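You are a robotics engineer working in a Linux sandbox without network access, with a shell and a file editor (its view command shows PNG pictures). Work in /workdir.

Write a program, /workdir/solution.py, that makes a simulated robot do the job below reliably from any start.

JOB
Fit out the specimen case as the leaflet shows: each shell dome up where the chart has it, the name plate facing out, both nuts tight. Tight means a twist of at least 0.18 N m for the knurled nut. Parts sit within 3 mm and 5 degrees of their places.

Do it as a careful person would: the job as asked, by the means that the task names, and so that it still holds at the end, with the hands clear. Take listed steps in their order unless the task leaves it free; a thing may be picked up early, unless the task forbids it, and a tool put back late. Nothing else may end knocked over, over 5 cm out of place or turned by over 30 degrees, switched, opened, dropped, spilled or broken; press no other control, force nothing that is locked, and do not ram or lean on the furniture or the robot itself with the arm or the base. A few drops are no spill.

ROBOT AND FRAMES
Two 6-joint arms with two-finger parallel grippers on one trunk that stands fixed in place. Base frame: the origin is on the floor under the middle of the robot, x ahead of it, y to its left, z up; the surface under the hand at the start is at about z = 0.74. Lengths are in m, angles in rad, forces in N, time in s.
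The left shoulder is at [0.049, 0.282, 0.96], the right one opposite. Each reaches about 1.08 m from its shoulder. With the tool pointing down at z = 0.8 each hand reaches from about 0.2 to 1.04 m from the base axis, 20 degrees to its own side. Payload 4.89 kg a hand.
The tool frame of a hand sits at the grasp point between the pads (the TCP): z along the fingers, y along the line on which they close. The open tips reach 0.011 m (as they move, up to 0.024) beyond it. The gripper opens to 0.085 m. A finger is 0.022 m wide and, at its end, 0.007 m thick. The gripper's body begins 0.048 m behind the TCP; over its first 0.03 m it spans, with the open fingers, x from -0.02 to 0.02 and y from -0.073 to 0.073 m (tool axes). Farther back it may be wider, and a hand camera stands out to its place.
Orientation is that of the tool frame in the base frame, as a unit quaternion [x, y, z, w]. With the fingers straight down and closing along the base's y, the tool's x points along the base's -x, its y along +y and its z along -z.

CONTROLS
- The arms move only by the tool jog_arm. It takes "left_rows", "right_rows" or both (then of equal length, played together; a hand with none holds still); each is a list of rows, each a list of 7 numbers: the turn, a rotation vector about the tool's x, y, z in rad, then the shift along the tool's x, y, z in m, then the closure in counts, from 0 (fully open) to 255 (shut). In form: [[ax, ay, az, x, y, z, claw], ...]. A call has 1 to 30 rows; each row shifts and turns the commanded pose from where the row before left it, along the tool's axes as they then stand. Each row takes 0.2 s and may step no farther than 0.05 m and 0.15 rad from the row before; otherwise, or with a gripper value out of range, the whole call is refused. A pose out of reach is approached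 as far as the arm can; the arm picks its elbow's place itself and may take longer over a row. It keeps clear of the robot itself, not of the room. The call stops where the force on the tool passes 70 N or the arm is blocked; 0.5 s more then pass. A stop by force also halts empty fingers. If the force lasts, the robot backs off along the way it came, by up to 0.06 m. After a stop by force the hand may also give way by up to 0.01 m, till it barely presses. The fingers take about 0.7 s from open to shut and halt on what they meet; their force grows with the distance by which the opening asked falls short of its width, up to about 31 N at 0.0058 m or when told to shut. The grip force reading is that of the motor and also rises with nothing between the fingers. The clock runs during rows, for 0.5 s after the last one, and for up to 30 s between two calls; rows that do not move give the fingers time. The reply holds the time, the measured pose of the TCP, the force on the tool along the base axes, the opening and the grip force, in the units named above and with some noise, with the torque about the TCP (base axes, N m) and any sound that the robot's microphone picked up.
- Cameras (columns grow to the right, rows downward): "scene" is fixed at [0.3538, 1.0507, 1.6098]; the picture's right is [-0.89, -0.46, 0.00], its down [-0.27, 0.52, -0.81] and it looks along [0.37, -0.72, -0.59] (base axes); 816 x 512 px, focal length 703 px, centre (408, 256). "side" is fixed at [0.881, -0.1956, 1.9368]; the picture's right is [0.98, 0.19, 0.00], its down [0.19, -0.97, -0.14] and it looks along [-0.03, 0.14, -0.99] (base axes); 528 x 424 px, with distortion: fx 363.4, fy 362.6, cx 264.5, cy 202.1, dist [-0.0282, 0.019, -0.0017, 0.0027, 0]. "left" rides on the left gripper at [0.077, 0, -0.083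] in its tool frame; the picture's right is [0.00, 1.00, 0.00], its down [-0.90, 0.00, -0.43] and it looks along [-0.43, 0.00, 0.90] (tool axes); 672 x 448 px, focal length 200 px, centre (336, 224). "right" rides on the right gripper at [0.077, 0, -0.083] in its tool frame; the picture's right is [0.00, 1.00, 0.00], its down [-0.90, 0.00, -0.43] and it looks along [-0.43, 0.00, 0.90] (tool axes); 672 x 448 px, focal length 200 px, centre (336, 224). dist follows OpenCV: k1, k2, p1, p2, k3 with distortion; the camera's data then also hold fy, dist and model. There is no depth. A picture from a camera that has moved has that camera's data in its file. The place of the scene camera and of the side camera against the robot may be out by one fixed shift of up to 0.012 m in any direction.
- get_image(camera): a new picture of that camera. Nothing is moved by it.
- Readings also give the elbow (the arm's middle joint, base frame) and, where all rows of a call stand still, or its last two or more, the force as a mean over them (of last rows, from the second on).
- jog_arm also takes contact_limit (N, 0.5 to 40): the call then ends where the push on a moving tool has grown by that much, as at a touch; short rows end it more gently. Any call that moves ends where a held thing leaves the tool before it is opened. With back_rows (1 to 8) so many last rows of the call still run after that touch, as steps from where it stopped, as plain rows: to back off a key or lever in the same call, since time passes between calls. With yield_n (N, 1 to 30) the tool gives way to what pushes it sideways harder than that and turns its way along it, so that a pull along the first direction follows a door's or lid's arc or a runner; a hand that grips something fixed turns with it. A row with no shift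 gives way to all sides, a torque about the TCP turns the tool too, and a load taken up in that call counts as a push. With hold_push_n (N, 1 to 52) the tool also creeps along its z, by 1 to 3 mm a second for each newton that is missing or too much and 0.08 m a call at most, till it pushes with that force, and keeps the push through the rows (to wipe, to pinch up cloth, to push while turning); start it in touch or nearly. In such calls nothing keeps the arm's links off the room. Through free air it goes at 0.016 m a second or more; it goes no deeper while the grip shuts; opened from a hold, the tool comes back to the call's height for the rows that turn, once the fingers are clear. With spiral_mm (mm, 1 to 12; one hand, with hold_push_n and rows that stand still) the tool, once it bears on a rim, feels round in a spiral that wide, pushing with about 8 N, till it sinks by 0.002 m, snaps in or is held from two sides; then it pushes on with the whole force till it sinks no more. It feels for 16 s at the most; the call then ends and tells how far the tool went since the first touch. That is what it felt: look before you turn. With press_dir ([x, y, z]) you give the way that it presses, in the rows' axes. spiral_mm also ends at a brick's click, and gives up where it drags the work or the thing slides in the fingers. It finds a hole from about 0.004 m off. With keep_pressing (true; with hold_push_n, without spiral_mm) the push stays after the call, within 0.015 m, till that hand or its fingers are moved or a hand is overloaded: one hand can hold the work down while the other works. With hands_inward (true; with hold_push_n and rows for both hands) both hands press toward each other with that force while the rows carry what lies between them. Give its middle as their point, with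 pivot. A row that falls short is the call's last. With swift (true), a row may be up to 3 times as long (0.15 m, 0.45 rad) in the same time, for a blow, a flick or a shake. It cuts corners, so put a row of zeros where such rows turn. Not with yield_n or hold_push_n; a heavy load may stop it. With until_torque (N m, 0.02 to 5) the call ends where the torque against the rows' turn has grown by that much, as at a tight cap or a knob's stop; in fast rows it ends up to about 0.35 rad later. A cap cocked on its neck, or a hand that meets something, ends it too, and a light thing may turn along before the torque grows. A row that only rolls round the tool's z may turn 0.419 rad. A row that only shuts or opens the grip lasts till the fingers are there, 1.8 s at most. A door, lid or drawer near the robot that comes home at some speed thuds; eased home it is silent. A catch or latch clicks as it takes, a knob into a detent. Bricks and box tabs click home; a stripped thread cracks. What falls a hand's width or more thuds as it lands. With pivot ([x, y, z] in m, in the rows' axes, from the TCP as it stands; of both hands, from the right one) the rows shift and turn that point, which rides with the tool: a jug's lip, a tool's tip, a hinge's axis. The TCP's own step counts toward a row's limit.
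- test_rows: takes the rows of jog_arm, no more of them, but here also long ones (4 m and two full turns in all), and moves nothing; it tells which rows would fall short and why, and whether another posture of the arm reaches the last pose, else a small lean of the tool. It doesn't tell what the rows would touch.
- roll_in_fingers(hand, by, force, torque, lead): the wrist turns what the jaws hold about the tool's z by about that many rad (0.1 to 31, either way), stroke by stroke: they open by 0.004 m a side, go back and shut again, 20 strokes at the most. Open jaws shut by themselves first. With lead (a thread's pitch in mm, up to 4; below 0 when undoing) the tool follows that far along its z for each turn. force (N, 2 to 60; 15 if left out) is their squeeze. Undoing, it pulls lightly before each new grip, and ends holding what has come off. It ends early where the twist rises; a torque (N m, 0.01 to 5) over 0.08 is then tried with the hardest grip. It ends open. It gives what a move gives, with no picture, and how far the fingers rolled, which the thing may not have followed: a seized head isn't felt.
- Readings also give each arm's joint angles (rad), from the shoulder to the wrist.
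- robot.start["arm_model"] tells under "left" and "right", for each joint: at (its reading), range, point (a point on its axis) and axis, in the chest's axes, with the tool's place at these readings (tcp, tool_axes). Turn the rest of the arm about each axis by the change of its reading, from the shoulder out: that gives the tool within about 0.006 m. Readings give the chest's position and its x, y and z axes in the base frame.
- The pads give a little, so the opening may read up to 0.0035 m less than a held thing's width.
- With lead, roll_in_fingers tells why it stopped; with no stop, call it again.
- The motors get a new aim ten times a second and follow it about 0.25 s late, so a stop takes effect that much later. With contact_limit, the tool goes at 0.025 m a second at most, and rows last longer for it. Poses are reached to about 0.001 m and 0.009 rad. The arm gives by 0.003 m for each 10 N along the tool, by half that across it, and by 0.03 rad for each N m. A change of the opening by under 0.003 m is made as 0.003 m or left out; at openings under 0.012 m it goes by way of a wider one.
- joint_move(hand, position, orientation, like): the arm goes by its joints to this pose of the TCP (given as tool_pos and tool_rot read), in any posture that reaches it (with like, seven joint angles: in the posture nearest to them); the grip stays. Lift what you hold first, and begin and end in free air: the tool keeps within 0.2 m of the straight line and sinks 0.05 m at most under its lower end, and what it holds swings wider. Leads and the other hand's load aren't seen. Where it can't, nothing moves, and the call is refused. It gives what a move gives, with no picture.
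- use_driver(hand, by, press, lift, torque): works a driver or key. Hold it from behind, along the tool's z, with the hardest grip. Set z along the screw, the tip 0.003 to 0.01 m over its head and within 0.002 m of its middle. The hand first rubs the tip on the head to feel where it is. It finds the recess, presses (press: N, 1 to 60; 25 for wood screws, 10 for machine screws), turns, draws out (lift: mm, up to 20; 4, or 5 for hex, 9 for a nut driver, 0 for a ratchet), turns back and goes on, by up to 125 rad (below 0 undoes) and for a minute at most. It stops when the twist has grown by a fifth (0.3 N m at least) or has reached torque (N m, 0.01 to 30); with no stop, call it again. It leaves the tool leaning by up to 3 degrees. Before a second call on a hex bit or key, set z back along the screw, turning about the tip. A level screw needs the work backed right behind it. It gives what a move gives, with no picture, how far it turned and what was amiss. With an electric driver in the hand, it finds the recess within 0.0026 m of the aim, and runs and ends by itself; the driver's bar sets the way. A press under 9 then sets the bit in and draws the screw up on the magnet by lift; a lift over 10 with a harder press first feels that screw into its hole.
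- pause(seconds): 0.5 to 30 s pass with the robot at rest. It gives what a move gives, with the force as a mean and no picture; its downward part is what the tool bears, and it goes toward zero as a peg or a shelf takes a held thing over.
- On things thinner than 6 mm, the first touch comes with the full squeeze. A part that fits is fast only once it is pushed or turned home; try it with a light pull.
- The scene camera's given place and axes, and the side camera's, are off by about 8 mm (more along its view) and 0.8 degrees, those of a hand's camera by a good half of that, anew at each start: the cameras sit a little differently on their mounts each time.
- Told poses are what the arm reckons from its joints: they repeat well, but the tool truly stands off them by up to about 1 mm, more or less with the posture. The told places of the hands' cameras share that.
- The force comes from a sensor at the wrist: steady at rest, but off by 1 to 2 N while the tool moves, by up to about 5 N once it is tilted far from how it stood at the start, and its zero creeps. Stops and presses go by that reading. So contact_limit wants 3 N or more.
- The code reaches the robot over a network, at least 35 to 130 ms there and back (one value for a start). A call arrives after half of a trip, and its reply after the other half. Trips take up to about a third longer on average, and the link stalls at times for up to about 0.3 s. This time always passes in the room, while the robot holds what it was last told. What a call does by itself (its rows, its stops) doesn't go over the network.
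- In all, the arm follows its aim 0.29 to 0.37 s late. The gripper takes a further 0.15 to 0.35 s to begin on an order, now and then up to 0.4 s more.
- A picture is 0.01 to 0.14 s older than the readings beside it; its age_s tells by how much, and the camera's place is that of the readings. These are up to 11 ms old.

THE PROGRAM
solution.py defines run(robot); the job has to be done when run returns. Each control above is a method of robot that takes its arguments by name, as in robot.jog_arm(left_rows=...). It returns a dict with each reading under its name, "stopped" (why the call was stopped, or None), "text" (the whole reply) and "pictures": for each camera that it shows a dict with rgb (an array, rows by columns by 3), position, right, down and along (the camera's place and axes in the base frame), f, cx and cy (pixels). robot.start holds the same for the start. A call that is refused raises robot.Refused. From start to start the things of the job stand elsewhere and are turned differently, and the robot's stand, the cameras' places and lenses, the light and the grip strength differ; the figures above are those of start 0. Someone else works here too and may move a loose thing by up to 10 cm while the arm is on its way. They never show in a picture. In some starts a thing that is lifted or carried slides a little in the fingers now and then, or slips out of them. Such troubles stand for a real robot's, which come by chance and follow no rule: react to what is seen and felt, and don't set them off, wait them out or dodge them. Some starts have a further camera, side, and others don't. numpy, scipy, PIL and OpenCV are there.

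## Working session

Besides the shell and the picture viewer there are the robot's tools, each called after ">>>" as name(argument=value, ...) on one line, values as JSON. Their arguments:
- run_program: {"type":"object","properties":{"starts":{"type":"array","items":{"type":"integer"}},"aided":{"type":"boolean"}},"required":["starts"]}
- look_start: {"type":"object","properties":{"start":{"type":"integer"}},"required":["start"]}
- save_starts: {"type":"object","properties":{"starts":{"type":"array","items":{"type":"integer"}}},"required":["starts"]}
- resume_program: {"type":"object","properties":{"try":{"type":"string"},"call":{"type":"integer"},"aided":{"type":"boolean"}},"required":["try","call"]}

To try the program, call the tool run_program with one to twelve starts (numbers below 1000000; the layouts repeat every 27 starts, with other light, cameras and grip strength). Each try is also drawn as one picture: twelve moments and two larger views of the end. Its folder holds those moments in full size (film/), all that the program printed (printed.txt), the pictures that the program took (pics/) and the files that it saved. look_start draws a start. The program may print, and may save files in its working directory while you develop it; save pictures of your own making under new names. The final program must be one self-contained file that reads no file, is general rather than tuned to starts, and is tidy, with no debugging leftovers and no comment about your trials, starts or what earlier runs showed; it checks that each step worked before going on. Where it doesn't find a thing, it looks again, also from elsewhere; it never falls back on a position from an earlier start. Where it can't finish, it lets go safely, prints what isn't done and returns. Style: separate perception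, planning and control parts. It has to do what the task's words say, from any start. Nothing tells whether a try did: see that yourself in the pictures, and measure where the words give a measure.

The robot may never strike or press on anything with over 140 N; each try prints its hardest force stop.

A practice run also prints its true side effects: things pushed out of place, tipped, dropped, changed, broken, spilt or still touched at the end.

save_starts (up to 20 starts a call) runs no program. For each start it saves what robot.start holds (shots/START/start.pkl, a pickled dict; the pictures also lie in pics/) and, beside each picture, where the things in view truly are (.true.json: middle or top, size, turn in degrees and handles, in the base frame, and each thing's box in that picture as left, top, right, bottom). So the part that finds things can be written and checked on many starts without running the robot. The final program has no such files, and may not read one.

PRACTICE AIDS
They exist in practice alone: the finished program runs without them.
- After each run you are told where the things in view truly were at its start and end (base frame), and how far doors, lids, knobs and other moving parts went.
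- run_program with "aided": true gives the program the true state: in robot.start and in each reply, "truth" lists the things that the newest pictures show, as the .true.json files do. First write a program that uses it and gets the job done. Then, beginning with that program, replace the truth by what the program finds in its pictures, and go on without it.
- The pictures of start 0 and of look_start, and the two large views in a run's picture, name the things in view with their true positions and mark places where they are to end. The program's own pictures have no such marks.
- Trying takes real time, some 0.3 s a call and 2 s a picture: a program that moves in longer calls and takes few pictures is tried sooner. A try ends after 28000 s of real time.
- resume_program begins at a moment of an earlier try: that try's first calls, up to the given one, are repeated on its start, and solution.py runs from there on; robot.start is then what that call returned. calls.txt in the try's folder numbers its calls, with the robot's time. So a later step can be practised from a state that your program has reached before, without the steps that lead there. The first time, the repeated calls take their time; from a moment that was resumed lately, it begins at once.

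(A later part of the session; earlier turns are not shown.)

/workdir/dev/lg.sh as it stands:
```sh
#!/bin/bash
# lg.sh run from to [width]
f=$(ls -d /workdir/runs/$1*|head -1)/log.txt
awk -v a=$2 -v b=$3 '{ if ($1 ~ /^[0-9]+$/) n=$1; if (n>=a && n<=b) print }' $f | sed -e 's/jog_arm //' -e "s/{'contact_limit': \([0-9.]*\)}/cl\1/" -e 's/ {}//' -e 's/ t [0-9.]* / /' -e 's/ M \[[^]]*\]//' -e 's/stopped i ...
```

```bash
cd /workdir/dev; sed -n 1,470p src/g_job.py
```

```text
# ======================================================================================
# The job
# ======================================================================================

NEAR_TABLE = np.array([0.02, 0.02, 0.001, 0.003, 0.003, 0.1])
LID_IN_FINGERS = np.array([0.003, 0.003, 0.003, 0.03, 0.02, 0.03])
LOOKOUTS = {"left": ((0.88, 0.2, 0.92), (0.86, 0.45, 0.95), (0.74, 0.36, 0.92), (0.9, -0.02, 0.98)),
            "right": ((0.74, -0.1, 0.93), (0.88, -0.28, 0.95), (0.74, -0.3, 0.93), (0.9, 0.08, 0.98))}
LID_SLIDES = steps_within((0, 6 * MM, 6 * MM, 6 * DEG, 0, 9 * DEG), (1, 7, 7, 9, 1, 37))


class Job:
    def __init__(self, robot):
        self.left, self.right = Hand(robot, "left"), Hand(robot, "right")
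        self.case = self.case_start = self.work = self.lid = self.rack = None
        self.strips, self.in_rack, self.seated, self.empty_places = [], [], [], []
        self.pieces, self.felt, self.on_studs, self.searched, self.fallen = {}, {}, {}, set(), set()

    # ---- Shared steps

    def park(self, hand):
        pose = tool_pose(0.56, 0.5 * SIDES[hand.side], 0.98)
        if distance(hand.aim, pose) > 0.01:
            hand.opening = OPEN
            hand.travel(pose)

    def take_turn(self, hand):
        """Gets the other hand out of the way."""
        self.park(self.left if hand is self.right else self.right)
        return hand

    def look_from(self, hand, pose):
        hand.opening = OPEN
        hand.travel(pulled_in(hand.side, pose))
        return hand.look()

    def refit(self, body, view, others=()):
        """Finds the case or the lid again: near where it was, unless it clearly matches better farther off."""
        start, body.freedom, fits = body.pose, NEAR_TABLE, []
        pattern, name = (CASE_PATTERN, "case") if body is self.case else (LID_PATTERN, "lid")
        for wide in (False, True):
            if wide:
                yaws = yaw_of(start) + np.arange(-20, 20.1, 1.5) * DEG
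                body.pose, _ = slide_pattern(pattern, [view], Grid.around(start, 0.33, 2 * MM), yaws, (), start[2, 3])
            fit([body, *others], [view], (6, 4, 2.5, 1.5, 1.5))
            note("refit", name, wide, ps(body.pose), body.support, body.seen, "moved", distance(start, body.pose) / MM)
            if body.seen > 40 and body.support > (0.45 if distance(start, body.pose) < 3 * MM else 0.72):
                fits.append((body.support - 0.08 * wide, at_height(levelled(body.pose), start[2, 3])))
                if body.support > 0.78:
                    break
        body.pose = max(fits, key=itemgetter(0))[1] if fits else start
        if not fits:
            raise Trouble(f"the {name} is not where it was")

    def see_case(self, hand):
        over = shifted(self.case.pose, (0, 0.1 * SIDES[hand.side], 0))
        self.refit(self.case, self.look_from(hand, look_pose(hand.side, over, 0.2)))

    def find_again(self, body):
        """Finds a strip or the lid that has left its place or the fingers. Returns its uppermost face."""
        self.see_case(self.right)
        for doubt, height in ((0.035, 0.175), (0.07, 0.22)):
            views = [self.look_from(self.right, look_pose("right", shifted(body.pose, (dx, dy, 0)), height + dz))
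                     for dx, dy, dz in ((0, 0, 0.025), (0, 0.09, 0), (0, -0.09, 0), (-0.07, 0, 0))]
            face, merit, pose = find_fallen(body, doubt, views, self.in_rack + self.seated)
            note("fallen", FACES[body.shape].index(face), merit, ps(pose), "tilt", turn_vector(levelled(pose)[:3, :3].T @ pose[:3, :3]) / DEG, "from", ps(body.pose))
            if merit > (0.25 if body is self.lid else 0.42):
                break
        else:
            raise Trouble("a part that is not in its place wasn't found")
        if body is not self.lid and face is FACES[body.shape][0]:
            pose = levelled(pose)
        body.pose = pose @ inverse(face.frame)
        return face

    def fixtures(self):
        return [Body(CASE_BULK, self.case.pose), Body(LID_BULK, self.lid.pose), Body(RACK_BULK, self.rack)]

    def obstacles(self, but=None):
        return ([Body(CASE_BULK, self.case.pose), Body(STUDS_BULK, self.case.pose), Body(LID_RELIEF, self.lid.pose),
                 Body(RACK_BULK, self.rack), *self.in_rack]
                + [body for piece, body in self.pieces.items() if piece is not but])

    def in_case(self, pose):
        return lies_over(pose, self.fixtures()[0])

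    def on_ground(self, pose):
        """The level pose on what lies below this one."""
        heights = np.array([TABLE + CASE_FLOOR, self.lid.pose[2, 3] + GLASS_TOP, TABLE + RACK_TOP])
        under = [lies_over(pose, body) for body in self.fixtures()]
        return at_height(levelled(pose), heights[under].max(initial=TABLE))

    # ---- Getting to know the table

    def find_case(self):
        for x, y in ((0.82, -0.08), (0.74, -0.2), (0.8, 0.06), (0.8, -0.35)):
            view = self.look_from(self.right, tool_pose(x, y, 0.98))
            pose, score = find_pattern(CASE_PATTERN, [view], -90 * DEG)
            note("search", ps(pose), score)
            if score > 0.5:
                return pose, view
        raise Trouble("the case wasn't found")

    def calibrated(self, views, rough):
        case = calibrate(views, rough)
        note("camera", ms(views[0].camera), case.support, ps(case.pose))
        if case.support < 0.75:
            raise Trouble("a camera could not be calibrated")
        return case

    def survey(self):
        self.take_turn(self.right)
        rough, first = self.find_case()
        x, y = rough[:2, 3]
        stations = ((-0.11, -0.32, 0.97, 0), (-0.12, -0.05, 0.89, 0),
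                    (-0.13, -0.06, 0.92, -80), (-0.13, 0.02, 0.92, 80))
        views = [first] + [self.look_from(self.right, tool_pose(x + dx, y + dy, z, yaw * DEG))
                           for dx, dy, z, yaw in stations]
        self.case = self.calibrated(views, rough)
        if not holder_shows(views, self.case.pose):
            self.case.pose = self.case.pose @ flat(0, 0, np.pi)

        self.lid = Body(LID, find_pattern(LID_PATTERN, views[:1], -90 * DEG, [self.case])[0], ON_TABLE)
        self.refit(self.lid, views[0])
        self.case_start, self.work = self.case.pose, self.lid.pose
        self.rack, score = find_pattern(RACK_PATTERN, views[:3], 0, [self.case])
        note("case", ps(self.case.pose), "rack", ps(self.rack), score)
        if score < 0.5:
            raise Trouble("the rack wasn't found")
        self.strips = ([Body(LONG_DIVIDER, self.rack @ RACK_LONG, ON_TABLE / 5)]
                       + [Body(SHORT_DIVIDER, self.rack @ pose, ON_TABLE / 5) for pose in RACK_SHORTS]
                       + [Body(PLATE, self.rack @ RACK_PLATE, ON_TABLE / 5)])
        self.in_rack = list(self.strips)
        fit(self.in_rack, views[:2], (2.5, 2, 1.5))

        self.take_turn(self.left)
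        stations = ((-0.12, 0.12, 0.9, 0), (-0.14, 0.12, 0.92, -80), (-0.14, 0.14, 0.92, 70), (-0.11, 0.26, 0.96, 0))
        self.calibrated([self.look_from(self.left, tool_pose(x + dx, y + dy, z, yaw * DEG))
                         for dx, dy, z, yaw in stations], self.case.pose)

    # ---- The lid and the case change places, so that the hands can work upright on the case

    def grip_knob(self, target):
        """Grips the lid such that the hand can bring it to the target."""
        hand = self.take_turn(self.right)
        height = self.lid.pose[2, 3] - TABLE
        if min(abs(height), abs(height - CASE_TOP)) > 2 * MM:
            self.find_again(self.lid)
        else:
            self.refit(self.lid, self.look_from(hand, look_pose("right", self.lid.pose, 0.19 + height)))
        grip = first_in_reach("right", knob_grips(), [self.lid.pose, target], 0.05)
        if grip is None:
            raise Trouble("the lid is out of reach")
        hand.opening = 0.04
        hand.travel(raised(self.lid.pose @ grip, 0.025), CLEAR_Z + 0.02)
        if hand.touch(self.lid.pose @ grip) > 4 * MM:
            raise Trouble("the fingers met the lid from above")
        hand.grasp(self.lid, 19 * MM, 26 * MM)
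        return hand

    def drag_case(self, target):
        hand, start = self.left, squared(self.case.pose)
        grip = first_in_reach("left", wall_grips(), [start, target], 0.03)
        if grip is None:
            raise Trouble("the case is out of reach")
        hand.opening = 0.03
        hand.travel(raised(start @ grip, 0.03))
        if hand.touch(start @ grip) < 3 * MM:
            with suppress(Trouble):
                hand.grasp(self.case, 7 * MM, 15 * MM)
                hand.move(target @ grip, step=0.01, contact_limit=12)
            hand.set_opening(0.03)
            self.case.pose = at_height(levelled(self.case.pose), TABLE)
        hand.rise(0.04)

    def bring_case_near(self):
        hand = self.grip_knob(squared(self.case_start))
        aside = hand.tool_at(shifted(self.work, (0.02, -0.22, 0.066)))
        hand.carry(aside)
        for attempt in range(4):
            self.see_case(self.left)
            hand.set_opening(0)
            hand.check_hold()
            if distance(self.case.pose, self.work) < 0.015:
                break
            if attempt == 3:
                raise Trouble("the case could not be drawn near")
            self.drag_case(self.work)
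        self.park(self.left)
        parking = lid_parking(self.case_start, self.case.pose)
        note("work", ps(self.work), "case", ps(self.case.pose), "parking", ps(parking))
        hand.carry(raised(hand.tool_at(parking), 0.008))
        hand.touch(raised(hand.tool_at(parking), -0.004), 3)
        hand.set_opening(0.04)
        hand.rise(0.03)
        self.lid.pose = parking

    def recalibrate(self, hand):
        """Sharpens the calibration with pictures from close by."""
        self.take_turn(hand)
        side = SIDES[hand.side]
        stations = np.array([(0.08, 0.2, 0), (0.04, 0.16, -85), (-0.06, 0.17, 0), (0, 0.16, 85)]) * (side, 1, side)
        views = [self.look_from(hand, look_pose(hand.side, shifted(self.case.pose, (0, dy, 0)), height, yaw * DEG))
                 for dy, height, yaw in stations]
        self.refit(self.case, views[0])
        case = Body(CASE, self.case.pose, ON_TABLE)
        fit([case], views, (3, 2, 1.5, 1.5), remount=True)
        note("camera", ms(hand.camera), case.support, ps(case.pose))
        self.case.pose = (case if case.support > 0.75 else self.calibrated(views, self.case.pose)).pose

    # ---- Dividers and name plate

    def grip_strip(self, hand, strip, grip):
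        """Takes a standing strip by its faces."""
        tool = first_in_reach(hand.side, swayed(grip), [strip.pose], 0.03)
        if tool is None:
            raise Trouble("a part is out of reach")
        hand.opening = 0.018
        hand.travel(raised(strip.pose @ tool, 0.022))
        if hand.touch(strip.pose @ tool, step=0.004) > 2 * MM:
            raise Trouble("the fingers met a part from above")
        hand.grasp(strip, 2.5 * MM, 6.5 * MM)
        hand.load_is_at(hand.pose @ inverse(grip))

    def take_by_edges(self, strip, face):
        hand, width = self.right, strip.shape.boxes[0, 1, 2]
        hand.opening = width + 0.012
        for tool, settled in edge_grips(strip, face):
            hand.travel(tool @ flat(0, 0, 0, -0.025))
            short = hand.touch(tool @ flat(0, 0, 0, 0.001), 3)
            note("edges", short / MM)
            if short < 4 * MM:
                hand.rise(0.0004)
                strip.pose = settled
                hand.grasp(strip, width - 4 * MM, width + 3 * MM)
                return
        self.draw_aside(strip, face)
        raise Trouble("the fingers found no room beside a fallen part")

    def draw_aside(self, strip, face):
        """Drags a lying strip with the fingertips."""
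        hand, shift = self.right, roomiest_shift(strip, self.obstacles())
        tool = squared(levelled(strip.pose @ face.frame), 0) @ grip_at(0, 0, 0, 0, 0, 0.006)
        hand.opening = 0.006
        hand.travel(raised(tool, 0.02))
        hand.touch(raised(tool, -0.008), 4)
        hand.touch(shifted(hand.aim, shift), 12, 0.005)
        strip.pose = shifted(strip.pose, shift)

    def take_lying(self, strip, face, seat):
        """The right hand lifts a lying strip by its edges and tilts it; the left takes it over by its faces."""
        right, left = self.right, self.left
        if strip.shape is not PLATE:
            front = FACES[strip.shape][1]
            strip.pose, face = strip.pose @ face.frame @ inverse(front.frame), front
        grips = [face_grip(strip, OFF_CENTRE + 0.02 * lean, yaw_of(face.frame), lean) for lean in LEANS]
        grip = first_in_reach("left", grips, [self.case.pose @ seat], 0.05)
        if grip is None:
            raise Trouble("the place for a fallen part is out of reach")
        self.take_by_edges(strip, face)
        right.carry(right.tool_at(HAND_OVER @ inverse(face.frame)))
        left.opening = 0.018
        left.travel(strip.pose @ grip @ flat(0, 0, 0, -0.04))
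        left.touch(strip.pose @ grip, step=0.004)
        left.grasp(strip, 2.5 * MM, 10 * MM)
        right.set_opening(right.gap + 0.01)
        right.go(right.aim @ flat(0, 0, 0, -0.04))
        left.load_is_at(left.pose @ inverse(grip))
        return self.take_turn(left)

    def take_strip(self, strip, seat):
        """Returns the hand that holds the strip by its faces."""
        hand, grip = self.take_turn(self.right), face_grip(strip, GRIP_PLACES[strip.shape][0])
        if strip in self.in_rack:
            view = self.look_from(hand, look_pose("right", strip.pose @ flat(-0.03, 0), 0.175, yaw_of(strip.pose)))
            fit(self.in_rack, [view], (3, 2, 1.5, 1.5))
            note("rack fit", ps(strip.pose), strip.support)
        undisturbed = strip in self.in_rack and strip.support > 0.55
        self.in_rack = [other for other in self.in_rack if other is not strip]
        if not undisturbed:
            face = self.find_again(strip)
            if face is not FACES[strip.shape][0]:
                return self.take_lying(strip, face, seat)
            grip = roomiest_grip(strip, self.obstacles())
        self.grip_strip(hand, strip, grip)
        hand.rise(0.015, 0.008)
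        return hand

    def line_up(self, hand, seat, tolerance, landmark=None):
        """Corrects the hand until a picture shows its load in line with the seat, a pose in the case."""
        for _ in range(4):
            hand.check_hold()
            part, view = hand.load, hand.look()
            part.pose = view.tool @ hand.in_hand
            if part is self.lid:
                hunt(part, view, LID_SLIDES, KNOB_MIDDLE)
            self.refit(self.case, view, [part, *self.seated])
            if part is not self.lid:
                part.pose = strip_in_fingers(view, part, landmark)
            hand.in_hand, place = inverse(view.tool) @ part.pose, self.case.pose @ seat
            off = inverse(place) @ part.pose
            note("part", ps(off), part.support, part.seen, "grip", ps(inverse(hand.in_hand)), "tilt", turn_vector(off[:3, :3])[:2] / DEG)
            if abs(off[:2, 3]).max() < tolerance and abs(yaw_of(off)) < tolerance / 0.12:
                return
            hand.go(at_height(place, 0) @ inverse(at_height(levelled(part.pose), 0)) @ view.tool)

    def rest_on_walls(self, hand, force):
        """Presses the strip that the hand holds on the walls below, which sets it level in the fingers."""
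        if not hand.touch(raised(hand.aim, -0.032), force):
            raise Trouble("a part didn't come to rest on the walls")
        hand.load_is_at(at_height(levelled(hand.pose @ hand.in_hand), TABLE + CASE_TOP))

    def seat_divider(self, hand, seat, landmark):
        """Rubs a divider into its slots."""
        rim, beside = CASE_TOP - CASE_FLOOR, seat @ flat(0, 9 * MM)
        hand.carry(raised(hand.tool_at(self.case.pose @ beside), rim + 0.012))
        divider = hand.load
        divider.freedom = np.zeros(6)
        self.line_up(hand, beside, 1.5 * MM, landmark)
        self.rest_on_walls(hand, 6)
        above = raised(hand.tool_at(self.case.pose @ seat), rim + 0.004)
        hand.go(raised(hand.aim, 0.004), above, step=0.005)
        self.line_up(hand, seat, 0.7 * MM, landmark)
        hand.rise(-0.0055, 0.003)
        for _ in range(3):
            hand.go(*spiral(hand.aim, 2.2 * MM, 3 * MM))
            hand.touch(at_height(hand.aim, above[2, 3] - rim - 0.008), 8, 0.004)
            hand.check_hold()
            proud = divider.pose[2, 3] - TABLE - CASE_FLOOR
            note("left", proud / MM, "grip", ps(inverse(self.case.pose @ seat) @ hand.pose))
            if proud < 4 * MM:
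                hand.set_opening(0.016)
                hand.rise(0.04)
                self.seated.append(Body(divider.shape, self.case.pose @ seat))
                return
            if proud > 18 * MM:
                break
        if abs(proud - DIVIDER_HEIGHT / 2) < 4 * MM and divider.shape is SHORT_DIVIDER:
            self.carry_off(hand, 25 * DEG)
            self.set_down(hand)
            raise Trouble("a divider had its notch up, and was laid on its side")
        raise Trouble("a divider didn't go down into its slots")

    def fit_long(self):
        seat = inverse(self.case.pose) @ squared(self.case.pose @ SEAT_LONG, 90 * DEG)
        self.seat_divider(self.take_strip(self.strips[0], seat), seat, -94 * MM)

    def fit_short(self, number):
        seat = sorted(SEAT_SHORTS, key=lambda seat: -(self.case.pose @ seat)[1, 3])[number]
        seat = inverse(self.case.pose) @ squared(self.case.pose @ seat, 0)
        self.seat_divider(self.take_strip(self.strips[1 + number], seat), seat, -72.5 * MM)

    def insert_plate(self, hand):
        """One corner goes down the wall into the holder and on to its end; the other follows, and the plate drops."""
        over_wall = hand.tool_at(self.case.pose @ OVER_FRONT_WALL)
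        x = (inverse(self.case.pose) @ hand.load.pose)[0, 3]
        if hand is self.right and abs(x) > 0.2:
            self.carry_piece(hand, None, over_wall, [shifted(over_wall, np.sign(x) * 0.22 * self.case.pose[:3, 0])])
        else:
            hand.carry(over_wall)
        self.refit(self.case, hand.look(), self.seated)
        hand.go(hand.tool_at(self.case.pose @ OVER_FRONT_WALL))
        self.rest_on_walls(hand, 0.5 * hand.squeeze)

        def corner_at(x, y, z, lean=6 * DEG):
            return hand.tool_at(self.case.pose @ plate_by_corner(x * MM, y * MM, z * MM, lean))

        hand.go(raised(hand.aim, 0.003), corner_at(24.5, -85, 41), corner_at(24.5, -85, 28), step=0.005)
        hand.go(corner_at(24.5, -80.2, 28), step=0.002)
        short = hand.touch(corner_at(24.5, -80.2, 21.5), 6, 0.0015)
        note("corner in", short / MM)
        if short > 1.5 * MM:
            hand.go(corner_at(24.5, -85, 28), corner_at(24.5, -85, 45), step=0.005)
            return False
        for _ in range(3):
            end = 36.7 - hand.touch(corner_at(36, -80.2, 21.5), 3, 0.001) / MM
            if end > 30.2:
                break
        note("end", end)
        hand.go(corner_at(end, -80.5, 21.5, 0), step=0.001)
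        hand.touch(corner_at(end, -80.8, 14, 0), 4, 0.001)
        hand.check_hold()
        note("plate", ps(inverse(self.case.pose @ SEAT_PLATE) @ hand.load.pose))
        hand.rise(0.001)
        hand.set_opening(0.015)
        return True

    def fit_plate(self):
        plate = self.strips[5]
        hand = self.take_strip(plate, SEAT_PLATE)
        for _ in range(4):
            if not self.insert_plate(hand):
                continue
            probe = self.case.pose @ SEAT_PLATE @ grip_at(0, 9 * MM, PLATE_HEIGHT, 0, 0, 0.015)
            hand.go(raised(hand.aim, 0.018), raised(probe, 0.022))
            proud = hand.touch(raised(probe, -0.004), 5) - 4 * MM
            hand.rise(0.03)
            note("proud", proud / MM)
            if proud < -3 * MM:
                raise Trouble("the name plate is not in its holder")
            if proud < 2.5 * MM:
                return
            plate.pose = raised(self.case.pose @ SEAT_PLATE, proud)
            self.grip_strip(hand, plate, grip_at(0, 0, max(31.5 * MM - proud, 17.5 * MM), 0, 0, 4 * MM))
        raise Trouble("the name plate didn't go into its holder")

    # ---- Shells and nuts

    def loose(self, pieces):
        return [piece for piece in pieces if piece not in self.pieces or not self.in_case(self.pieces[piece].pose)]

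    def overview(self, hand, wide):
        """Pictures of the table on a hand's side; a wide overview takes in the middle too."""
        y, side = (self.case.pose if hand is self.left else self.rack)[1, 3], hand.side
        stations = LOOKOUTS[side] if wide else LOOKOUTS[side][:3]
        return [self.look_from(self.take_turn(hand), tool_pose(x, y + dy, z)) for x, dy, z in stations]

    def search(self, pieces):
        """Maps the loose shells or nuts: the first time from their side of the table, then from all sides."""
        own, other = (self.right, self.left) if pieces is NUTS else (self.left, self.right)
        wide, strangers = own in self.searched, [body for piece, body in self.pieces.items() if piece not in pieces]
        blank = self.fixtures() + self.in_rack + self.empty_places + strangers
        views = (self.overview(other, wide) if wide else []) + self.overview(own, wide)
        self.searched.add(own)
        found = (dict(zip(self.loose(NUTS), find_nuts(views, blank))) if pieces is NUTS
                 else find_shells(views, self.loose(pieces), blank))
        note("found", wide, *(f"{piece.name} {ps(pose)}" for piece, pose in found.items()))
        self.pieces.update({piece: Body(piece.bulk, pose) for piece, pose in found.items()})

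    def rummage(self, piece):
        """Looks for a piece in the case and on and about the lid."""
        matches, blank = [], self.backdrop(piece) + list(self.pieces.values()) + self.empty_places
        for body, x in product((self.case, self.lid), (-0.09, 0.09)):
            place = self.on_ground(body.pose @ flat(x, 0))
            view = self.look_from(self.take_turn(self.right), look_pose("right", place, 0.2))
            matches.append(locate_piece(view, piece, place, 0.11, blank))
        pose, score = max(matches, key=itemgetter(1))
        note("rummage", piece.name, ps(pose), score)
        if score > 0.55:
            self.pieces[piece] = Body(piece.bulk, pose)

    def place_of(self, piece):
        if piece not in self.pieces:
            self.search(NUTS if piece in NUTS else list(SHELLS.values()))
        if piece not in self.pieces:
            self.rummage(piece)
        if piece not in self.pieces:
            self.empty_places = []
            raise Trouble(f"the {piece.name} wasn't found")
        return self.on_ground(self.pieces[piece].pose)

    def backdrop(self, piece):
        """The fitted parts that could be taken for a piece."""
        return [Body(LID_RELIEF, self.lid.pose)] if piece in NUTS else [self.case, *self.seated]

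    def sight(self, hand, piece):
        """Finds a piece exactly, from straight above."""
        for _ in range(4):
            rough = self.place_of(piece)
            lean = least_lean(hand.side, rough)
            view = self.look_from(hand, look_pose(hand.side, rough, 0.165 + 0.03 * (lean > 0), 0, lean))
            if piece not in NUTS and self.in_case(rough):
                self.refit(self.case, view, self.seated)
            rims = [rough] + [raised(rough, 0.65 * piece.height * MM)] * (piece in self.fallen)
            others = [body for other, body in self.pieces.items() if other is not piece]
            for radius, hidden in ((0.02, self.backdrop(piece)), (0.11, self.backdrop(piece) + others)):
                pose, score = max((locate_piece(view, piece, rim, radius, hidden) for rim in rims), key=itemgetter(1))
                note("sight", piece.name, radius, ps(pose), score, "in case", ps(inverse(self.case.pose) @ pose), self.true(piece, pose))
                if score > (0.42 if self.in_case(pose) or piece in self.fallen else 0.5):
                    break
```

```bash
cd /workdir/dev; ./lg.sh 039_start247 70 190 200 | head -70
```

```text
70 right 8 [0.5608,-0.5006,0.9799] [-0.002,1.0,0.001,0.0] F [1.2,-0.5,-0.8] gap 0.0844 0.0
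71 left 14 [0.8787,0.1497,0.9186] [0.001,1.0,0.0,-0.002] F [-0.7,0.8,0.2] gap 0.0851 0.0
72 get_image left
73 left 9 [0.8607,0.4012,0.9499] [0.001,1.0,-0.001,-0.001] F [-0.2,-0.4,-0.4] gap 0.0851 0.0
74 get_image left
75 left 6 [0.7403,0.3118,0.9203] [0.001,1.0,0.0,0.0] F [-0.2,0.1,-0.5] gap 0.0851 0.0
76 get_image left
   # found False fan scallop (756.0 322.0 740.0 yaw 0.00) young paua (970.0 180.0 740.0 yaw 0.00) rock mussel (924.0 452.0 740.0 yaw 0.00) ribbed cockle (820.0 242.0 740.0 yaw 0.00) sea urchin (666.0 
   # DONE search for the shells
77 left 9 [0.5609,0.5009,0.9809] [0.001,1.0,-0.001,-0.001] F [-0.8,-0.1,-0.3] gap 0.0851 0.0
78 right 12 [0.8815,-0.3183,0.8319] [-0.053,0.999,0.0,0.0] F [0.4,0.1,-0.7] gap 0.0844 0.1
79 get_image right
   # rack fit (834.0 -322.3 748.0 yaw 6.10) 0.98
80 right 4 [0.8341,-0.3217,0.8031] [-0.053,0.999,0.0,0.0] F [1.0,-0.4,-0.8] gap 0.0173 0.1
81 right 6 cl4.0 [0.8343,-0.322,0.781] [-0.053,0.999,0.0,0.0] F [1.1,-0.4,-0.3] gap 0.0173 0.1
82 right 1 [0.8342,-0.322,0.781] [-0.053,0.999,0.0,0.0] F [1.0,-0.4,-0.1] gap 0.0049 39.0
83 right 2 [0.834,-0.3217,0.7955] [-0.053,0.999,0.0,0.0] F [0.9,-0.1,-0.6] gap 0.0049 39.3
84 right 22 [0.8141,-0.2816,0.8367] [-0.166,0.986,-0.001,0.001] F [1.4,-0.3,-0.5] gap 0.0 29.9 STOP 6 held thing left the tool; the commanded pose is now the measured one | right joints allow a turn a
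   #! long divider: the right hand was STOP 6 held thing left the tool; the commanded pose is now the measured one
85 left 2 [0.5612,0.5007,0.9809] [0.001,1.0,0.0,-0.001] F [-1.0,-0.6,-0.5] gap 0.0851 0.1
86 right 1 [0.8142,-0.2815,0.8367] [-0.165,0.986,0.0,0.001] F [1.4,-0.5,-0.7] gap 0.0 29.5
87 right 2 [0.8145,-0.2817,0.8664] [-0.165,0.986,0.0,0.001] F [1.0,0.0,-0.5] gap 0.0 29.3
88 right 6 [0.7855,-0.1487,0.8567] [-0.002,1.0,-0.002,0.001] F [1.4,-0.6,-0.5] gap 0.0851 0.1
89 get_image right
   # refit case False (708.9 -48.9 739.9 yaw -87.26) 0.94 318 moved 0.22
90 right 7 [0.8915,-0.2819,0.857] [-0.002,1.0,-0.001,0.001] F [0.9,0.0,-0.8] gap 0.0851 0.0
91 get_image right
92 right 5 [0.891,-0.1911,0.832] [-0.002,1.0,-0.001,0.001] F [0.8,-0.1,-0.3] gap 0.0851 0.0
93 get_image right
94 right 7 [0.8917,-0.3715,0.8318] [-0.002,1.0,-0.001,0.001] F [1.2,0.4,-0.3] gap 0.0851 0.1
95 get_image right
96 right 5 [0.8215,-0.2813,0.8314] [-0.002,1.0,-0.001,0.002] F [1.1,0.1,-0.7] gap 0.0851 0.2
97 get_image right
   # fallen 1 0.35 (834.5 -342.0 761.6 yaw 5.80) tilt [ 6.99  0.67 -0.04] from (814.2 -281.7 803.9 yaw 19.11)
98 right 5 [0.8914,-0.2814,0.9021] [-0.002,1.0,-0.001,0.001] F [0.4,-0.2,-0.5] gap 0.0851 0.0
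99 get_image right
100 right 5 [0.8916,-0.1915,0.8771] [-0.002,1.0,-0.001,0.001] F [0.4,-0.4,-0.9] gap 0.0851 0.0
101 get_image right
102 right 7 [0.8909,-0.3718,0.8777] [-0.002,1.0,-0.001,0.001] F [0.5,-0.2,-0.2] gap 0.0851 0.1
103 get_image right
104 right 5 [0.8217,-0.2813,0.8771] [-0.002,1.0,-0.001,0.002] F [1.0,-0.5,-0.4] gap 0.0851 0.1
105 get_image right
   # fallen 2 0.67 (836.6 -340.5 755.9 yaw -173.50) tilt [-14.08   1.03   0.13] from (814.2 -281.7 803.9 yaw 19.11)
106 right 24 [0.8596,-0.343,0.7997] [0.989,0.137,0.018,-0.06] F [1.1,-0.3,0.0] gap 0.0373 0.0
107 right 11 cl3 [0.8602,-0.3428,0.7984] [0.988,0.138,0.018,-0.06] F [0.7,-0.3,1.2] gap 0.0373 0.1 TOUCH 3
   # edges 24.88
108 right 3 [0.8805,-0.3404,0.7995] [0.989,0.135,0.017,-0.06] F [0.5,-0.3,0.6] gap 0.0373 0.0
109 right 11 cl3 [0.8806,-0.3402,0.7994] [0.989,0.133,0.016,-0.06] F [1.0,-0.8,1.3] gap 0.0376 0.1 TOUCH 3
   # edges 25.45
110 right 5 [0.7791,-0.3522,0.7972] [0.989,0.133,0.017,-0.061] F [1.3,-0.1,-0.1] gap 0.0373 0.1
111 right 11 cl3 [0.7795,-0.3492,0.7765] [0.989,0.133,0.017,-0.061] F [0.8,-0.6,0.8] gap 0.0376 0.1 TOUCH 11
   # edges 4.25
112 right 26 [0.8357,-0.3404,0.7997] [-0.056,0.998,-0.002,-0.001] F [0.8,0.0,-0.5] gap 0.0049 0.0
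113 right 12 cl4 [0.8361,-0.3405,0.7905] [-0.055,0.998,-0.002,-0.001] F [1.2,-0.6,-0.9] gap 0.0049 0.1 TOUCH 7
114 right 6 cl12 [0.8362,-0.3157,0.79] [-0.055,0.998,-0.002,-0.001] F [0.4,-0.4,-0.5] gap 0.0049 0.0
   #! long divider: the fingers found no room beside a fallen part
115 left 2 [0.5613,0.5008,0.9808] [0.001,1.0,0.0,-0.001] F [-0.7,0.5,0.9] gap 0.0851 0.0
116 right 2 [0.8362,-0.316,0.8301] [-0.055,0.998,-0.002,-0.001] F [0.9,-0.2,-0.8] gap 0.0049 0.1
117 right 7 [0.7852,-0.1488,0.8566] [0.0,1.0,-0.002,0.003] F [0.8,-0.3,-0.5] gap 0.0851 0.1
118 get_image right
   # refit case False (708.9 -48.6 740.1 yaw -87.27) 0.95 314 moved 0.28
119 right 7 [0.9115,-0.3034,0.8571] [0.0,1.0,-0.001,0.002] F [0.4,0.1,-0.5] gap 0.0851 0.1
120 get_image right
121 right 5 [0.9115,-0.2125,0.8325] [0.0,1.0,-0.002,0.003] F [0.8,-0.3,-0.5] gap 0.0851 0.0
122 get_image right
123 right 7 [0.9115,-0.3922,0.8325] [0.0,1.0,-0.001,0.003] F [0.9,0.3,-0.6] gap 0.0851 0.0
124 get_image right
125 right 5 [0.8416,-0.3029,0.8319] [0.0,1.0,-0.001,0.003] F [0.7,-0.4,-0.6] gap 0.0851 0.0
126 get_image right
   # fallen 2 0.31 (834.7 -342.4 762.1 yaw 5.86) tilt [ 5.78  0.53 -0.03] from (835.1 -302.3 756.7 yaw -173.50)
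```

```bash
cd /workdir/dev; sed -n 470,860p src/g_job.py
```

```text
                    break
            else:
                break
            self.pieces[piece].pose = self.on_ground(pose)
            if distance(pose, rough) < 0.012:
                return
        self.empty_places = self.empty_places[-1:] + [self.pieces.pop(piece)]
        raise Trouble(f"the {piece.name} is not where it was")

    def feel_down(self, hand, pinch, height):
        """Lowers the open fingers round a piece. Returns how high over the ground they met something."""
        hand.opening = pinch.opening
        tool = raised(pinch.tool, tip_reach(pinch.opening) - tip_reach(pinch.width))
        hand.travel(raised(tool, height))
        short = hand.touch(raised(tool, -0.004), 3) - 0.004
        note("down", "width", pinch.width / MM, "opening", pinch.opening / MM, "room", pinch.room / MM, "high", short / MM, "yaw", tool_yaw(tool) / DEG)
        return short

    def pick_up(self, hand, piece, pinch):
        """Shuts the fingers, which draw the piece to the middle between them."""
        hand.rise(max(tip_reach(pinch.width) - tip_reach(pinch.opening), 0) + 0.0004)
        across = (pinch.tool[:3, 1] @ (hand.pose - pinch.tool)[:3, 3]) * pinch.tool[:3, 1]
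        self.pieces[piece].pose = shifted(pinch.settled, across)
        hand.grasp(self.pieces[piece], 0.7 * piece.height * MM, OPEN)
        note("gap", hand.gap / MM)

    def take_piece(self, hand, piece):
        """Takes a piece that lies in the open. Where the fingers have met something, they don't go again."""
        felt = self.felt.pop(piece, [])
        pinch = table_pinch(hand.side, piece, self.pieces[piece].pose, self.obstacles(piece) + felt, bool(felt))
        if self.feel_down(hand, pinch, 0.045 if felt else 0.03) > 0.005:
            self.felt[piece] = felt + finger_bulks(pinch)
            raise Trouble(f"the fingers met something beside the {piece.name}")
        self.pick_up(hand, piece, pinch)

    def take_from_cell(self, hand, shell):
        """Takes a shell, or, where a finger finds no room beside it, pushes it toward the middle of its cell."""
        pose = self.pieces[shell].pose
        cell = self.case.pose @ nearest_cell(inverse(self.case.pose) @ pose)
        pinch = cell_pinch(shell, pose, cell)
        if self.feel_down(hand, pinch, 0.036) < 0.0025:
            self.pick_up(hand, shell, pinch)
            return
        hand.rise(0.0004)
        hand.set_opening(np.clip(pinch.opening - 2 * distance(pose, pinch.settled), 0.013, pinch.opening - 0.004))
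        hand.set_opening(pinch.opening)
        hand.rise(0.035)

    def carry_piece(self, hand, piece, end, via=()):
        hand.carry(end, low_way(hand.side, [hand.aim, *via, end], hand.in_hand, self.obstacles(piece)))

    def put_down(self, hand, pose, play=4.5 * MM):
        """Lowers the load until it bears, and opens the fingers by that much."""
        hand.touch(raised(pose, -0.004), 3)
        note("put", (hand.aim - pose)[2, 3] / MM + 4, hand.gap / MM)
        hand.check_hold()
        hand.set_opening(hand.gap + play)
        hand.rise(0.035, 0.01)

    def set_aside(self, hand, piece, other, room=0.06):
        """Puts the piece that a hand holds where the other hand, which may be the same, can take it upright."""
        start = hand.load.pose
        spot = free_spot({hand.side, other.side}, start, self.obstacles(piece), room)
        pose = shifted(hand.pose, spot[:3, 3] - start[:3, 3])
        self.carry_piece(hand, piece, raised(pose, 0.02))
        self.put_down(hand, pose)

    def rake(self, hand, piece, start, end):
        """Draws a far piece over the table toward the robot."""
        hand.opening = RAKE_GAP
        hand.travel(raised(start, 0.03))
        short = hand.touch(raised(start, -0.004), 3)
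        note("rake", short / MM, ps(start), ps(end))
        if short > 0.008:
            raise Trouble(f"the fingers met something behind the {piece.name}")
        hand.rise(0.0012)
        way = end[:3, 3] - start[:3, 3]
        short = hand.touch(shifted(hand.aim, way), 6, 0.005)
        self.pieces[piece].pose = shifted(self.pieces[piece].pose, way * (1 - (short + 0.006) / np.linalg.norm(way)))
        hand.go(shifted(hand.aim, -0.012 * way / np.linalg.norm(way)), step=0.005)

    def hands_for(self, start, place):
        """The hand that takes a piece where it lies, and the hand that puts it in its place."""
        def cost(hands):
            taker, putter = hands
            parked = taker.aim[2, 3] > 0.97
            return (least_lean(taker.side, start) + 9 * least_lean(putter.side, place)
                    + 0.01 * (taker is not putter) + 0.001 * parked)

        return min(product((self.left, self.right), repeat=2), key=cost)

    def fetch(self, piece, place):
        """Sees to it that a piece lies in the case, or where a hand that reaches the place can take it upright."""
        for _ in range(5):
            hand, putter = self.hands_for(self.place_of(piece), place)
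            self.sight(self.take_turn(hand), piece)
            pose = self.pieces[piece].pose
            far = least_lean(hand.side, pose) > 0
            if self.in_case(pose) or hand is putter and not far:
                return hand, putter
            lane = far and rake_way(hand.side, piece, pose, self.obstacles(piece))
            if lane:
                self.rake(hand, piece, *lane)
            else:
                self.take_piece(hand, piece)
                self.set_aside(hand, piece, putter)
        raise Trouble(f"the {piece.name} could not be brought within reach")

    def take_shell(self, hand, shell):
        (self.take_from_cell if self.in_case(self.pieces[shell].pose) else self.take_piece)(hand, shell)

    def inspect(self, shell):
        """Looks at a shell on the open table from several sides. Returns its pose with its tilt."""
        place = self.pieces[shell].pose
        views = [self.look_from(self.left, look_pose("left", shifted(place, (dx, dy, 0)), 0.165))
                 for dx, dy in ((0, 0), (-0.02, 0.11), (-0.1, 0), (-0.02, -0.11))]
        pose = shell_attitude(views, shell, place)
        note("INSPECTED", shell.name, SPY[0].n, ps(place))
        note("attitude", shell.name, ps(pose), "tilt", tilt_of(pose) / DEG, self.true(shell, pose))
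        return pose

    def turn_over(self, shell, grip):
        """Takes a shell by its rim with a leaning hand, and lets it go with the hand laid over the other way."""
        hand = self.left
        hand.opening = shell.length * MM + 0.01
        hand.travel(raised(grip, 0.035))
        if hand.touch(grip, 3) > 5 * MM:
            raise Trouble(f"the hand met something beside the {shell.name}")
        hand.rise(0.001)
        hand.grasp(self.pieces[shell], 0.7 * shell.height * MM, OPEN)
        end = laying_pose(hand.pose, self.obstacles(shell))
        upright = [tool_pose(*pose[:2, 3], TABLE + 0.075, tool_yaw(pose)) for pose in (grip, end)]
        hand.carry(raised(end, 0.03), [raised(hand.aim, 0.03), *upright, raised(end, 0.045)])
        hand.touch(end, 3)
        note("laid", (hand.aim - end)[2, 3] / MM, hand.gap / MM)
        hand.check_hold()
        hand.set_opening(hand.gap + 0.02)
        hand.go(hand.aim @ flat(0.01, 0, 0, -0.04), raised(end, 0.06), raised(upright[1], 0.015), step=0.02)

    def right_shell(self, shell):
        """Sees to it that a shell that fell lies dome up on the table."""
        for _ in range(10):
            hand, _ = self.fetch(shell, flat(0.7, 0.5))
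            grip, obstacles = None, self.obstacles(shell)
            if hand is self.left and clearance(self.pieces[shell].pose[None, :3, 3], obstacles)[0] > 0.04:
                pose = self.inspect(shell)
                if pose[2, 2] > 0.5:
                    self.fallen.remove(shell)
                    return
                grip = turning_grip(shell, pose, obstacles)
            if grip is not None:
                self.turn_over(shell, grip)
                continue
            self.take_shell(hand, shell)
            if hand.load:
                self.set_aside(hand, shell, self.left, 0.15)
        raise Trouble(f"the {shell.name} could not be turned dome up")

    def tool_in_cell(self, hand, shell, slide):
        """The fingers open across an oblong shell; for a round one, along a diagonal or as they stand in the cell."""
        place, yaw = self.case.pose @ cell_seat(shell.name), tool_yaw(hand.aim)
        if shell.oblong:
            yaw += wrap(tool_yaw(hand.tool_at(place)) - yaw, np.pi)
        elif not slide:
            diagonals = wrap(yaw_of(self.case.pose) + np.array([DIAGONAL, -DIAGONAL]), np.pi)
            yaw = diagonals[abs(diagonals - yaw).argmin()]
        return tool_for(place, hand.in_hand, yaw if abs(yaw) < 110 * DEG else wrap(yaw, np.pi))

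    def put_in_cell(self, hand, shell):
        slide = distance(hand.load.pose, self.case.pose @ cell_seat(shell.name)) < 0.025
        if slide:
            hand.rise(0.001)
            hand.touch(at_height(self.tool_in_cell(hand, shell, slide), hand.aim[2, 3]), 4)
        else:
            above = CASE_TOP - CASE_FLOOR + 0.008
            over = raised(self.tool_in_cell(hand, shell, slide), above)
            self.carry_piece(hand, shell, over, lane_to(over, hand.aim, self.case.pose))
            self.refit(self.case, hand.look(), self.seated)
            hand.go(raised(self.tool_in_cell(hand, shell, slide), above - 0.004))
        self.put_down(hand, self.tool_in_cell(hand, shell, slide), (3.4 if shell.oblong else 4.5) * MM)

    def place_shell(self, shell, allowance):
        """The allowance is a share of the job's tolerance; it grows with each correction."""
        seat = cell_seat(shell.name)
        if shell in self.fallen:
            self.right_shell(shell)
        for leniency in (0, 0, 0.1, 0.2, 0.4, 0.8):
            hand, putter = self.fetch(shell, self.case.pose @ seat)
            pose = self.pieces[shell].pose
            off = misplacement(shell, pose, self.case.pose @ seat)
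            if off < allowance + leniency:
                if off > 1:
                    print(f"The {shell.name} lies a little off its place.")
                return
            self.take_shell(hand, shell)
            if not hand.load:
                continue
            if hand is putter and (not shell.oblong or hand.gap < (shell.width + 1.5) * MM):
                self.put_in_cell(hand, shell)
            else:
                self.set_aside(hand, shell, putter)
        raise Trouble(f"the {shell.name} didn't come to its place")

    # ---- Lid and nuts

    def fit_lid(self):
        seat = inverse(self.case.pose) @ squared(self.case.pose @ SEAT_LID)
        hand = self.grip_knob(self.case.pose @ seat)
        hand.go(pulled_in("right", raised(hand.aim, 0.02)), step=0.01)
        self.lid.freedom = LID_IN_FINGERS
        for radius in (2.2 * MM, 3 * MM, 3 * MM):
            hand.carry(raised(hand.tool_at(self.case.pose @ seat), STUD_TOP - CASE_TOP + 0.006))
            self.line_up(hand, seat, 0.7 * MM)
            hand.touch(raised(hand.aim, TABLE + STUD_TOP - 0.0015 - self.lid.pose[2, 3]), 3, 0.001)
            hand.go(*spiral(hand.aim, radius, 3 * MM))
            hand.touch(raised(hand.aim, -0.02), 8)
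            hand.check_hold()
            note("lid", ps(inverse(self.case.pose @ seat) @ self.lid.pose))
            if self.lid.pose[2, 3] < TABLE + CASE_TOP + 2.5 * MM:
                hand.set_opening(0.04)
                hand.rise(0.03)
                self.lid.pose, self.case.shape = self.case.pose @ seat, SHUT_CASE
                return
        raise Trouble("the lid didn't go down over the studs")

    def follow_case(self, view):
        """Finds the shut case again, and its lid with it."""
        self.refit(self.case, view)
        self.lid.pose = squared(self.case.pose @ SEAT_LID)

    def nut_seat(self, nut):
        return sorted(SEAT_NUTS, key=lambda seat: -(self.case.pose @ seat)[1, 3])[NUTS.index(nut)]

    def start_nut(self, nut):
        """Sets a nut on its stud, and keeps hold of it."""
        seat = self.nut_seat(nut)
        hand, _ = self.fetch(nut, self.case.pose @ seat)
        self.take_piece(hand, nut)
        above = at_height(seat, STUD_TOP + 0.006)
        over = raised(tool_for(self.case.pose @ above, hand.in_hand, 0), 0.01)
        self.carry_piece(hand, nut, over, lane_to(over, hand.aim, self.case.pose))
        self.follow_case(hand.look())
        hand.go(tool_for(self.case.pose @ above, hand.in_hand, 0))
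        hand.touch(raised(hand.aim, -0.015), 3, 0.001)
        for radius in (2 * MM, 3.5 * MM, 3.5 * MM, None):
            hand.check_hold()
            note("nut", ps(inverse(self.case.pose @ seat) @ hand.load.pose))
            sunk = TABLE + STUD_TOP - hand.load.pose[2, 3]
            if sunk > 3.5 * MM:
                return hand
            if not radius or sunk < -1.3 * MM:
                break
            hand.go(*spiral(hand.aim, radius, 1.5 * MM))
            hand.touch(raised(hand.aim, -0.009), 3, 0.001)
        self.set_aside(hand, nut, hand)
        raise Trouble("a nut didn't go onto its stud")

    def regrip_nut(self, nut):
        seat = self.nut_seat(nut)
        hand = self.take_turn(self.hands_for(self.case.pose @ seat, self.case.pose @ seat)[1])
        self.follow_case(self.look_from(hand, look_pose(hand.side, self.case.pose @ seat, 0.2)))
        self.pieces[nut].pose = raised(self.case.pose @ seat, self.on_studs[nut])
        grip = flat(*self.pieces[nut].pose[:2, 3], 0, self.pieces[nut].pose[2, 3]) @ grip_at(0, 0, 2 * MM, 0, 0, 0.026)
        hand.opening = 0.038
        hand.travel(raised(grip, 0.025))
        hand.touch(grip)
        hand.grasp(self.pieces[nut], 20 * MM, 30 * MM)
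        return hand

    def fit_nut(self, nut):
        hand = self.regrip_nut(nut) if nut in self.on_studs else self.start_nut(nut)
        self.on_studs[nut], torque = 0.0, nut_torque(hand.squeeze)
        tight = any(hand.screw(31, 1.0, torque) for _ in range(4))
        hand.unwind()
        if torque < MOST_TORQUE:
            hand.set_opening(0)
            hand.move(hand.aim @ flat(0, 0, 0.3), step=0.005, until_torque=MOST_TORQUE)
            hand.set_opening(0.036)
        probe = self.case.pose @ self.nut_seat(nut) @ grip_at(0, 0, NUT_HEIGHT, -yaw_of(self.case.pose), 0, 0.015)
        hand.rise(0.025)
        hand.set_opening(0.015)
        proud = self.on_studs[nut] = hand.touch(raised(probe, -0.006), 3) - 6 * MM
        hand.rise(0.03)
        note("proud", proud / MM, tight)
        if proud < -4 * MM:
            del self.on_studs[nut], self.pieces[nut]
            raise Trouble("a nut is not on its stud")
        if proud > 2.5 * MM or not tight:
            raise Trouble("a nut is not tight on the lid")

    def slide_case(self, place):
        """Slides the shut case by the knob of its lid."""
        target = squared(place @ SEAT_LID)
        hand = self.grip_knob(target)
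        before = self.lid.pose
        hand.move(hand.tool_at(target), step=0.005, contact_limit=15)
        hand.set_opening(0.04)
        hand.rise(0.03)
        self.lid.pose = at_height(levelled(self.lid.pose), target[2, 3])
        self.case.pose = self.lid.pose @ inverse(before) @ self.case.pose

    def bring_studs_near(self):
        place = studs_in_reach(self.case.pose, [self.pieces[nut] for nut in NUTS if nut in self.pieces])
        note("studs", ps(self.case.pose), ps(place))
        if distance(place, self.case.pose) > MM:
            self.slide_case(place)
            self.follow_case(self.look_from(self.right, look_pose("right", self.case.pose, 0.24)))

    # ---- The whole job

    def carry_off(self, hand, sway=0.0):
        """Takes a hand's load over a free part of the table."""
        self.take_turn(hand)
        tool = tool_pose(0, 0, TABLE + 0.075, tool_yaw(hand.aim)) @ nudge((0, 0, 0, sway, 0, 0))
        extent = apply(tool @ hand.in_hand, np.linspace(*hand.load.shape.boxes[0], 9))
        obstacles = [body for body in self.obstacles() if body is not hand.load]
        spot = free_spot([hand.side], hand.aim, obstacles, 0.06, extent)
        hand.carry(shifted(tool, (*spot[:2, 3], 0)))

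    def set_down(self, hand):
        hand.touch(raised(hand.aim, -0.08), 3)
        hand.set_opening(hand.gap + 0.006)

    def let_go(self):
        """Sets down what a hand still holds, and draws both hands back."""
        for hand in sorted((self.left, self.right), key=lambda hand: hand.pinching):
            if hand.opening == 0:
                hand.set_opening(0)
            if hand.load not in (None, self.case, self.lid):
                with suppress(Trouble):
                    self.carry_off(hand)
            if hand.pinching:
                self.set_down(hand)
            elif hand.opening == 0:
                self.fallen |= {piece for piece, body in self.pieces.items() if body is hand.last_load
                                and (body.pose - self.on_ground(body.pose))[2, 3] > 0.012}
            back = hand.aim @ flat(0, 0, 0, -0.03 * (hand.aim[2, 3] < 0.9))
            hand.move(*(pulled_in(hand.side, at_height(back, max(z, back[2, 3]))) for z in (0, CLEAR_Z)))

    def attempt(self, name, step, *arguments):
        try:
            step(*arguments)
        except (Trouble, ValueError) as trouble:
            print(f"{name}: {trouble}")
            note(traceback.format_exc() if isinstance(trouble, ValueError) else None)
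            self.let_go()
            return False
        note(self.checkpoint(name))
        return True

    def finish(self, steps):
        """Tries each step, and comes back to those that failed. Returns the names of those that stay undone."""
        for _ in range(3):
            steps = [step for step in steps if not (self.attempt(*step) or self.attempt(*step))]
        return [step[0] for step in steps]

    def stages(self):
        """The stages of the job in their order, each as a function that lists its steps."""
        def shells(what, allowance):
            return [(f"{what} {shell.name}", self.place_shell, shell, allowance)
                    for shell in filling_order(self.case.pose, self.pieces)]

        return {
            "finding the things": lambda: [("survey", self.survey)],
            "bringing the case within reach": lambda: [("case", self.bring_case_near)],
            "calibrating": lambda: [("left camera", self.recalibrate, self.left),
                                    ("right camera", self.recalibrate, self.right)],
            "finding the loose things": lambda: [("search for the nuts", self.search, NUTS),
                                                 ("search for the shells", self.search, list(SHELLS.values()))],
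            "the long divider": lambda: [("long divider", self.fit_long)],
            **{f"short divider {k + 1}": lambda k=k: [(f"short divider {k + 1}", self.fit_short, k)] for k in range(4)},
            "the shells": lambda: shells("placing the", 0.82),
            "the name plate": lambda: [("name plate", self.fit_plate)],
            "checking the shells": lambda: shells("checking the", 1.0),
            "the lid": lambda: [("lid", self.fit_lid)],
            "bringing the studs within reach": lambda: [("studs", self.bring_studs_near)],
            "the nuts": lambda: [(nut.name, self.fit_nut, nut) for nut in NUTS],
            "putting the case back": lambda: [("finished case", self.slide_case, self.case_start)]}


def run(robot):
    job = Job(robot)
    stages = job.stages()
    for number, steps in enumerate(stages.values()):
        undone = job.finish(steps())
        if undone:
            print(f"Not done: {', '.join(undone)}. Not begun: {', '.join(list(stages)[number + 1:]) or 'nothing'}.")
            break
    else:
        print("The case is fitted out.")
    job.finish([(f"parking the {hand.side} hand", job.park, hand) for hand in (job.left, job.right)])
```

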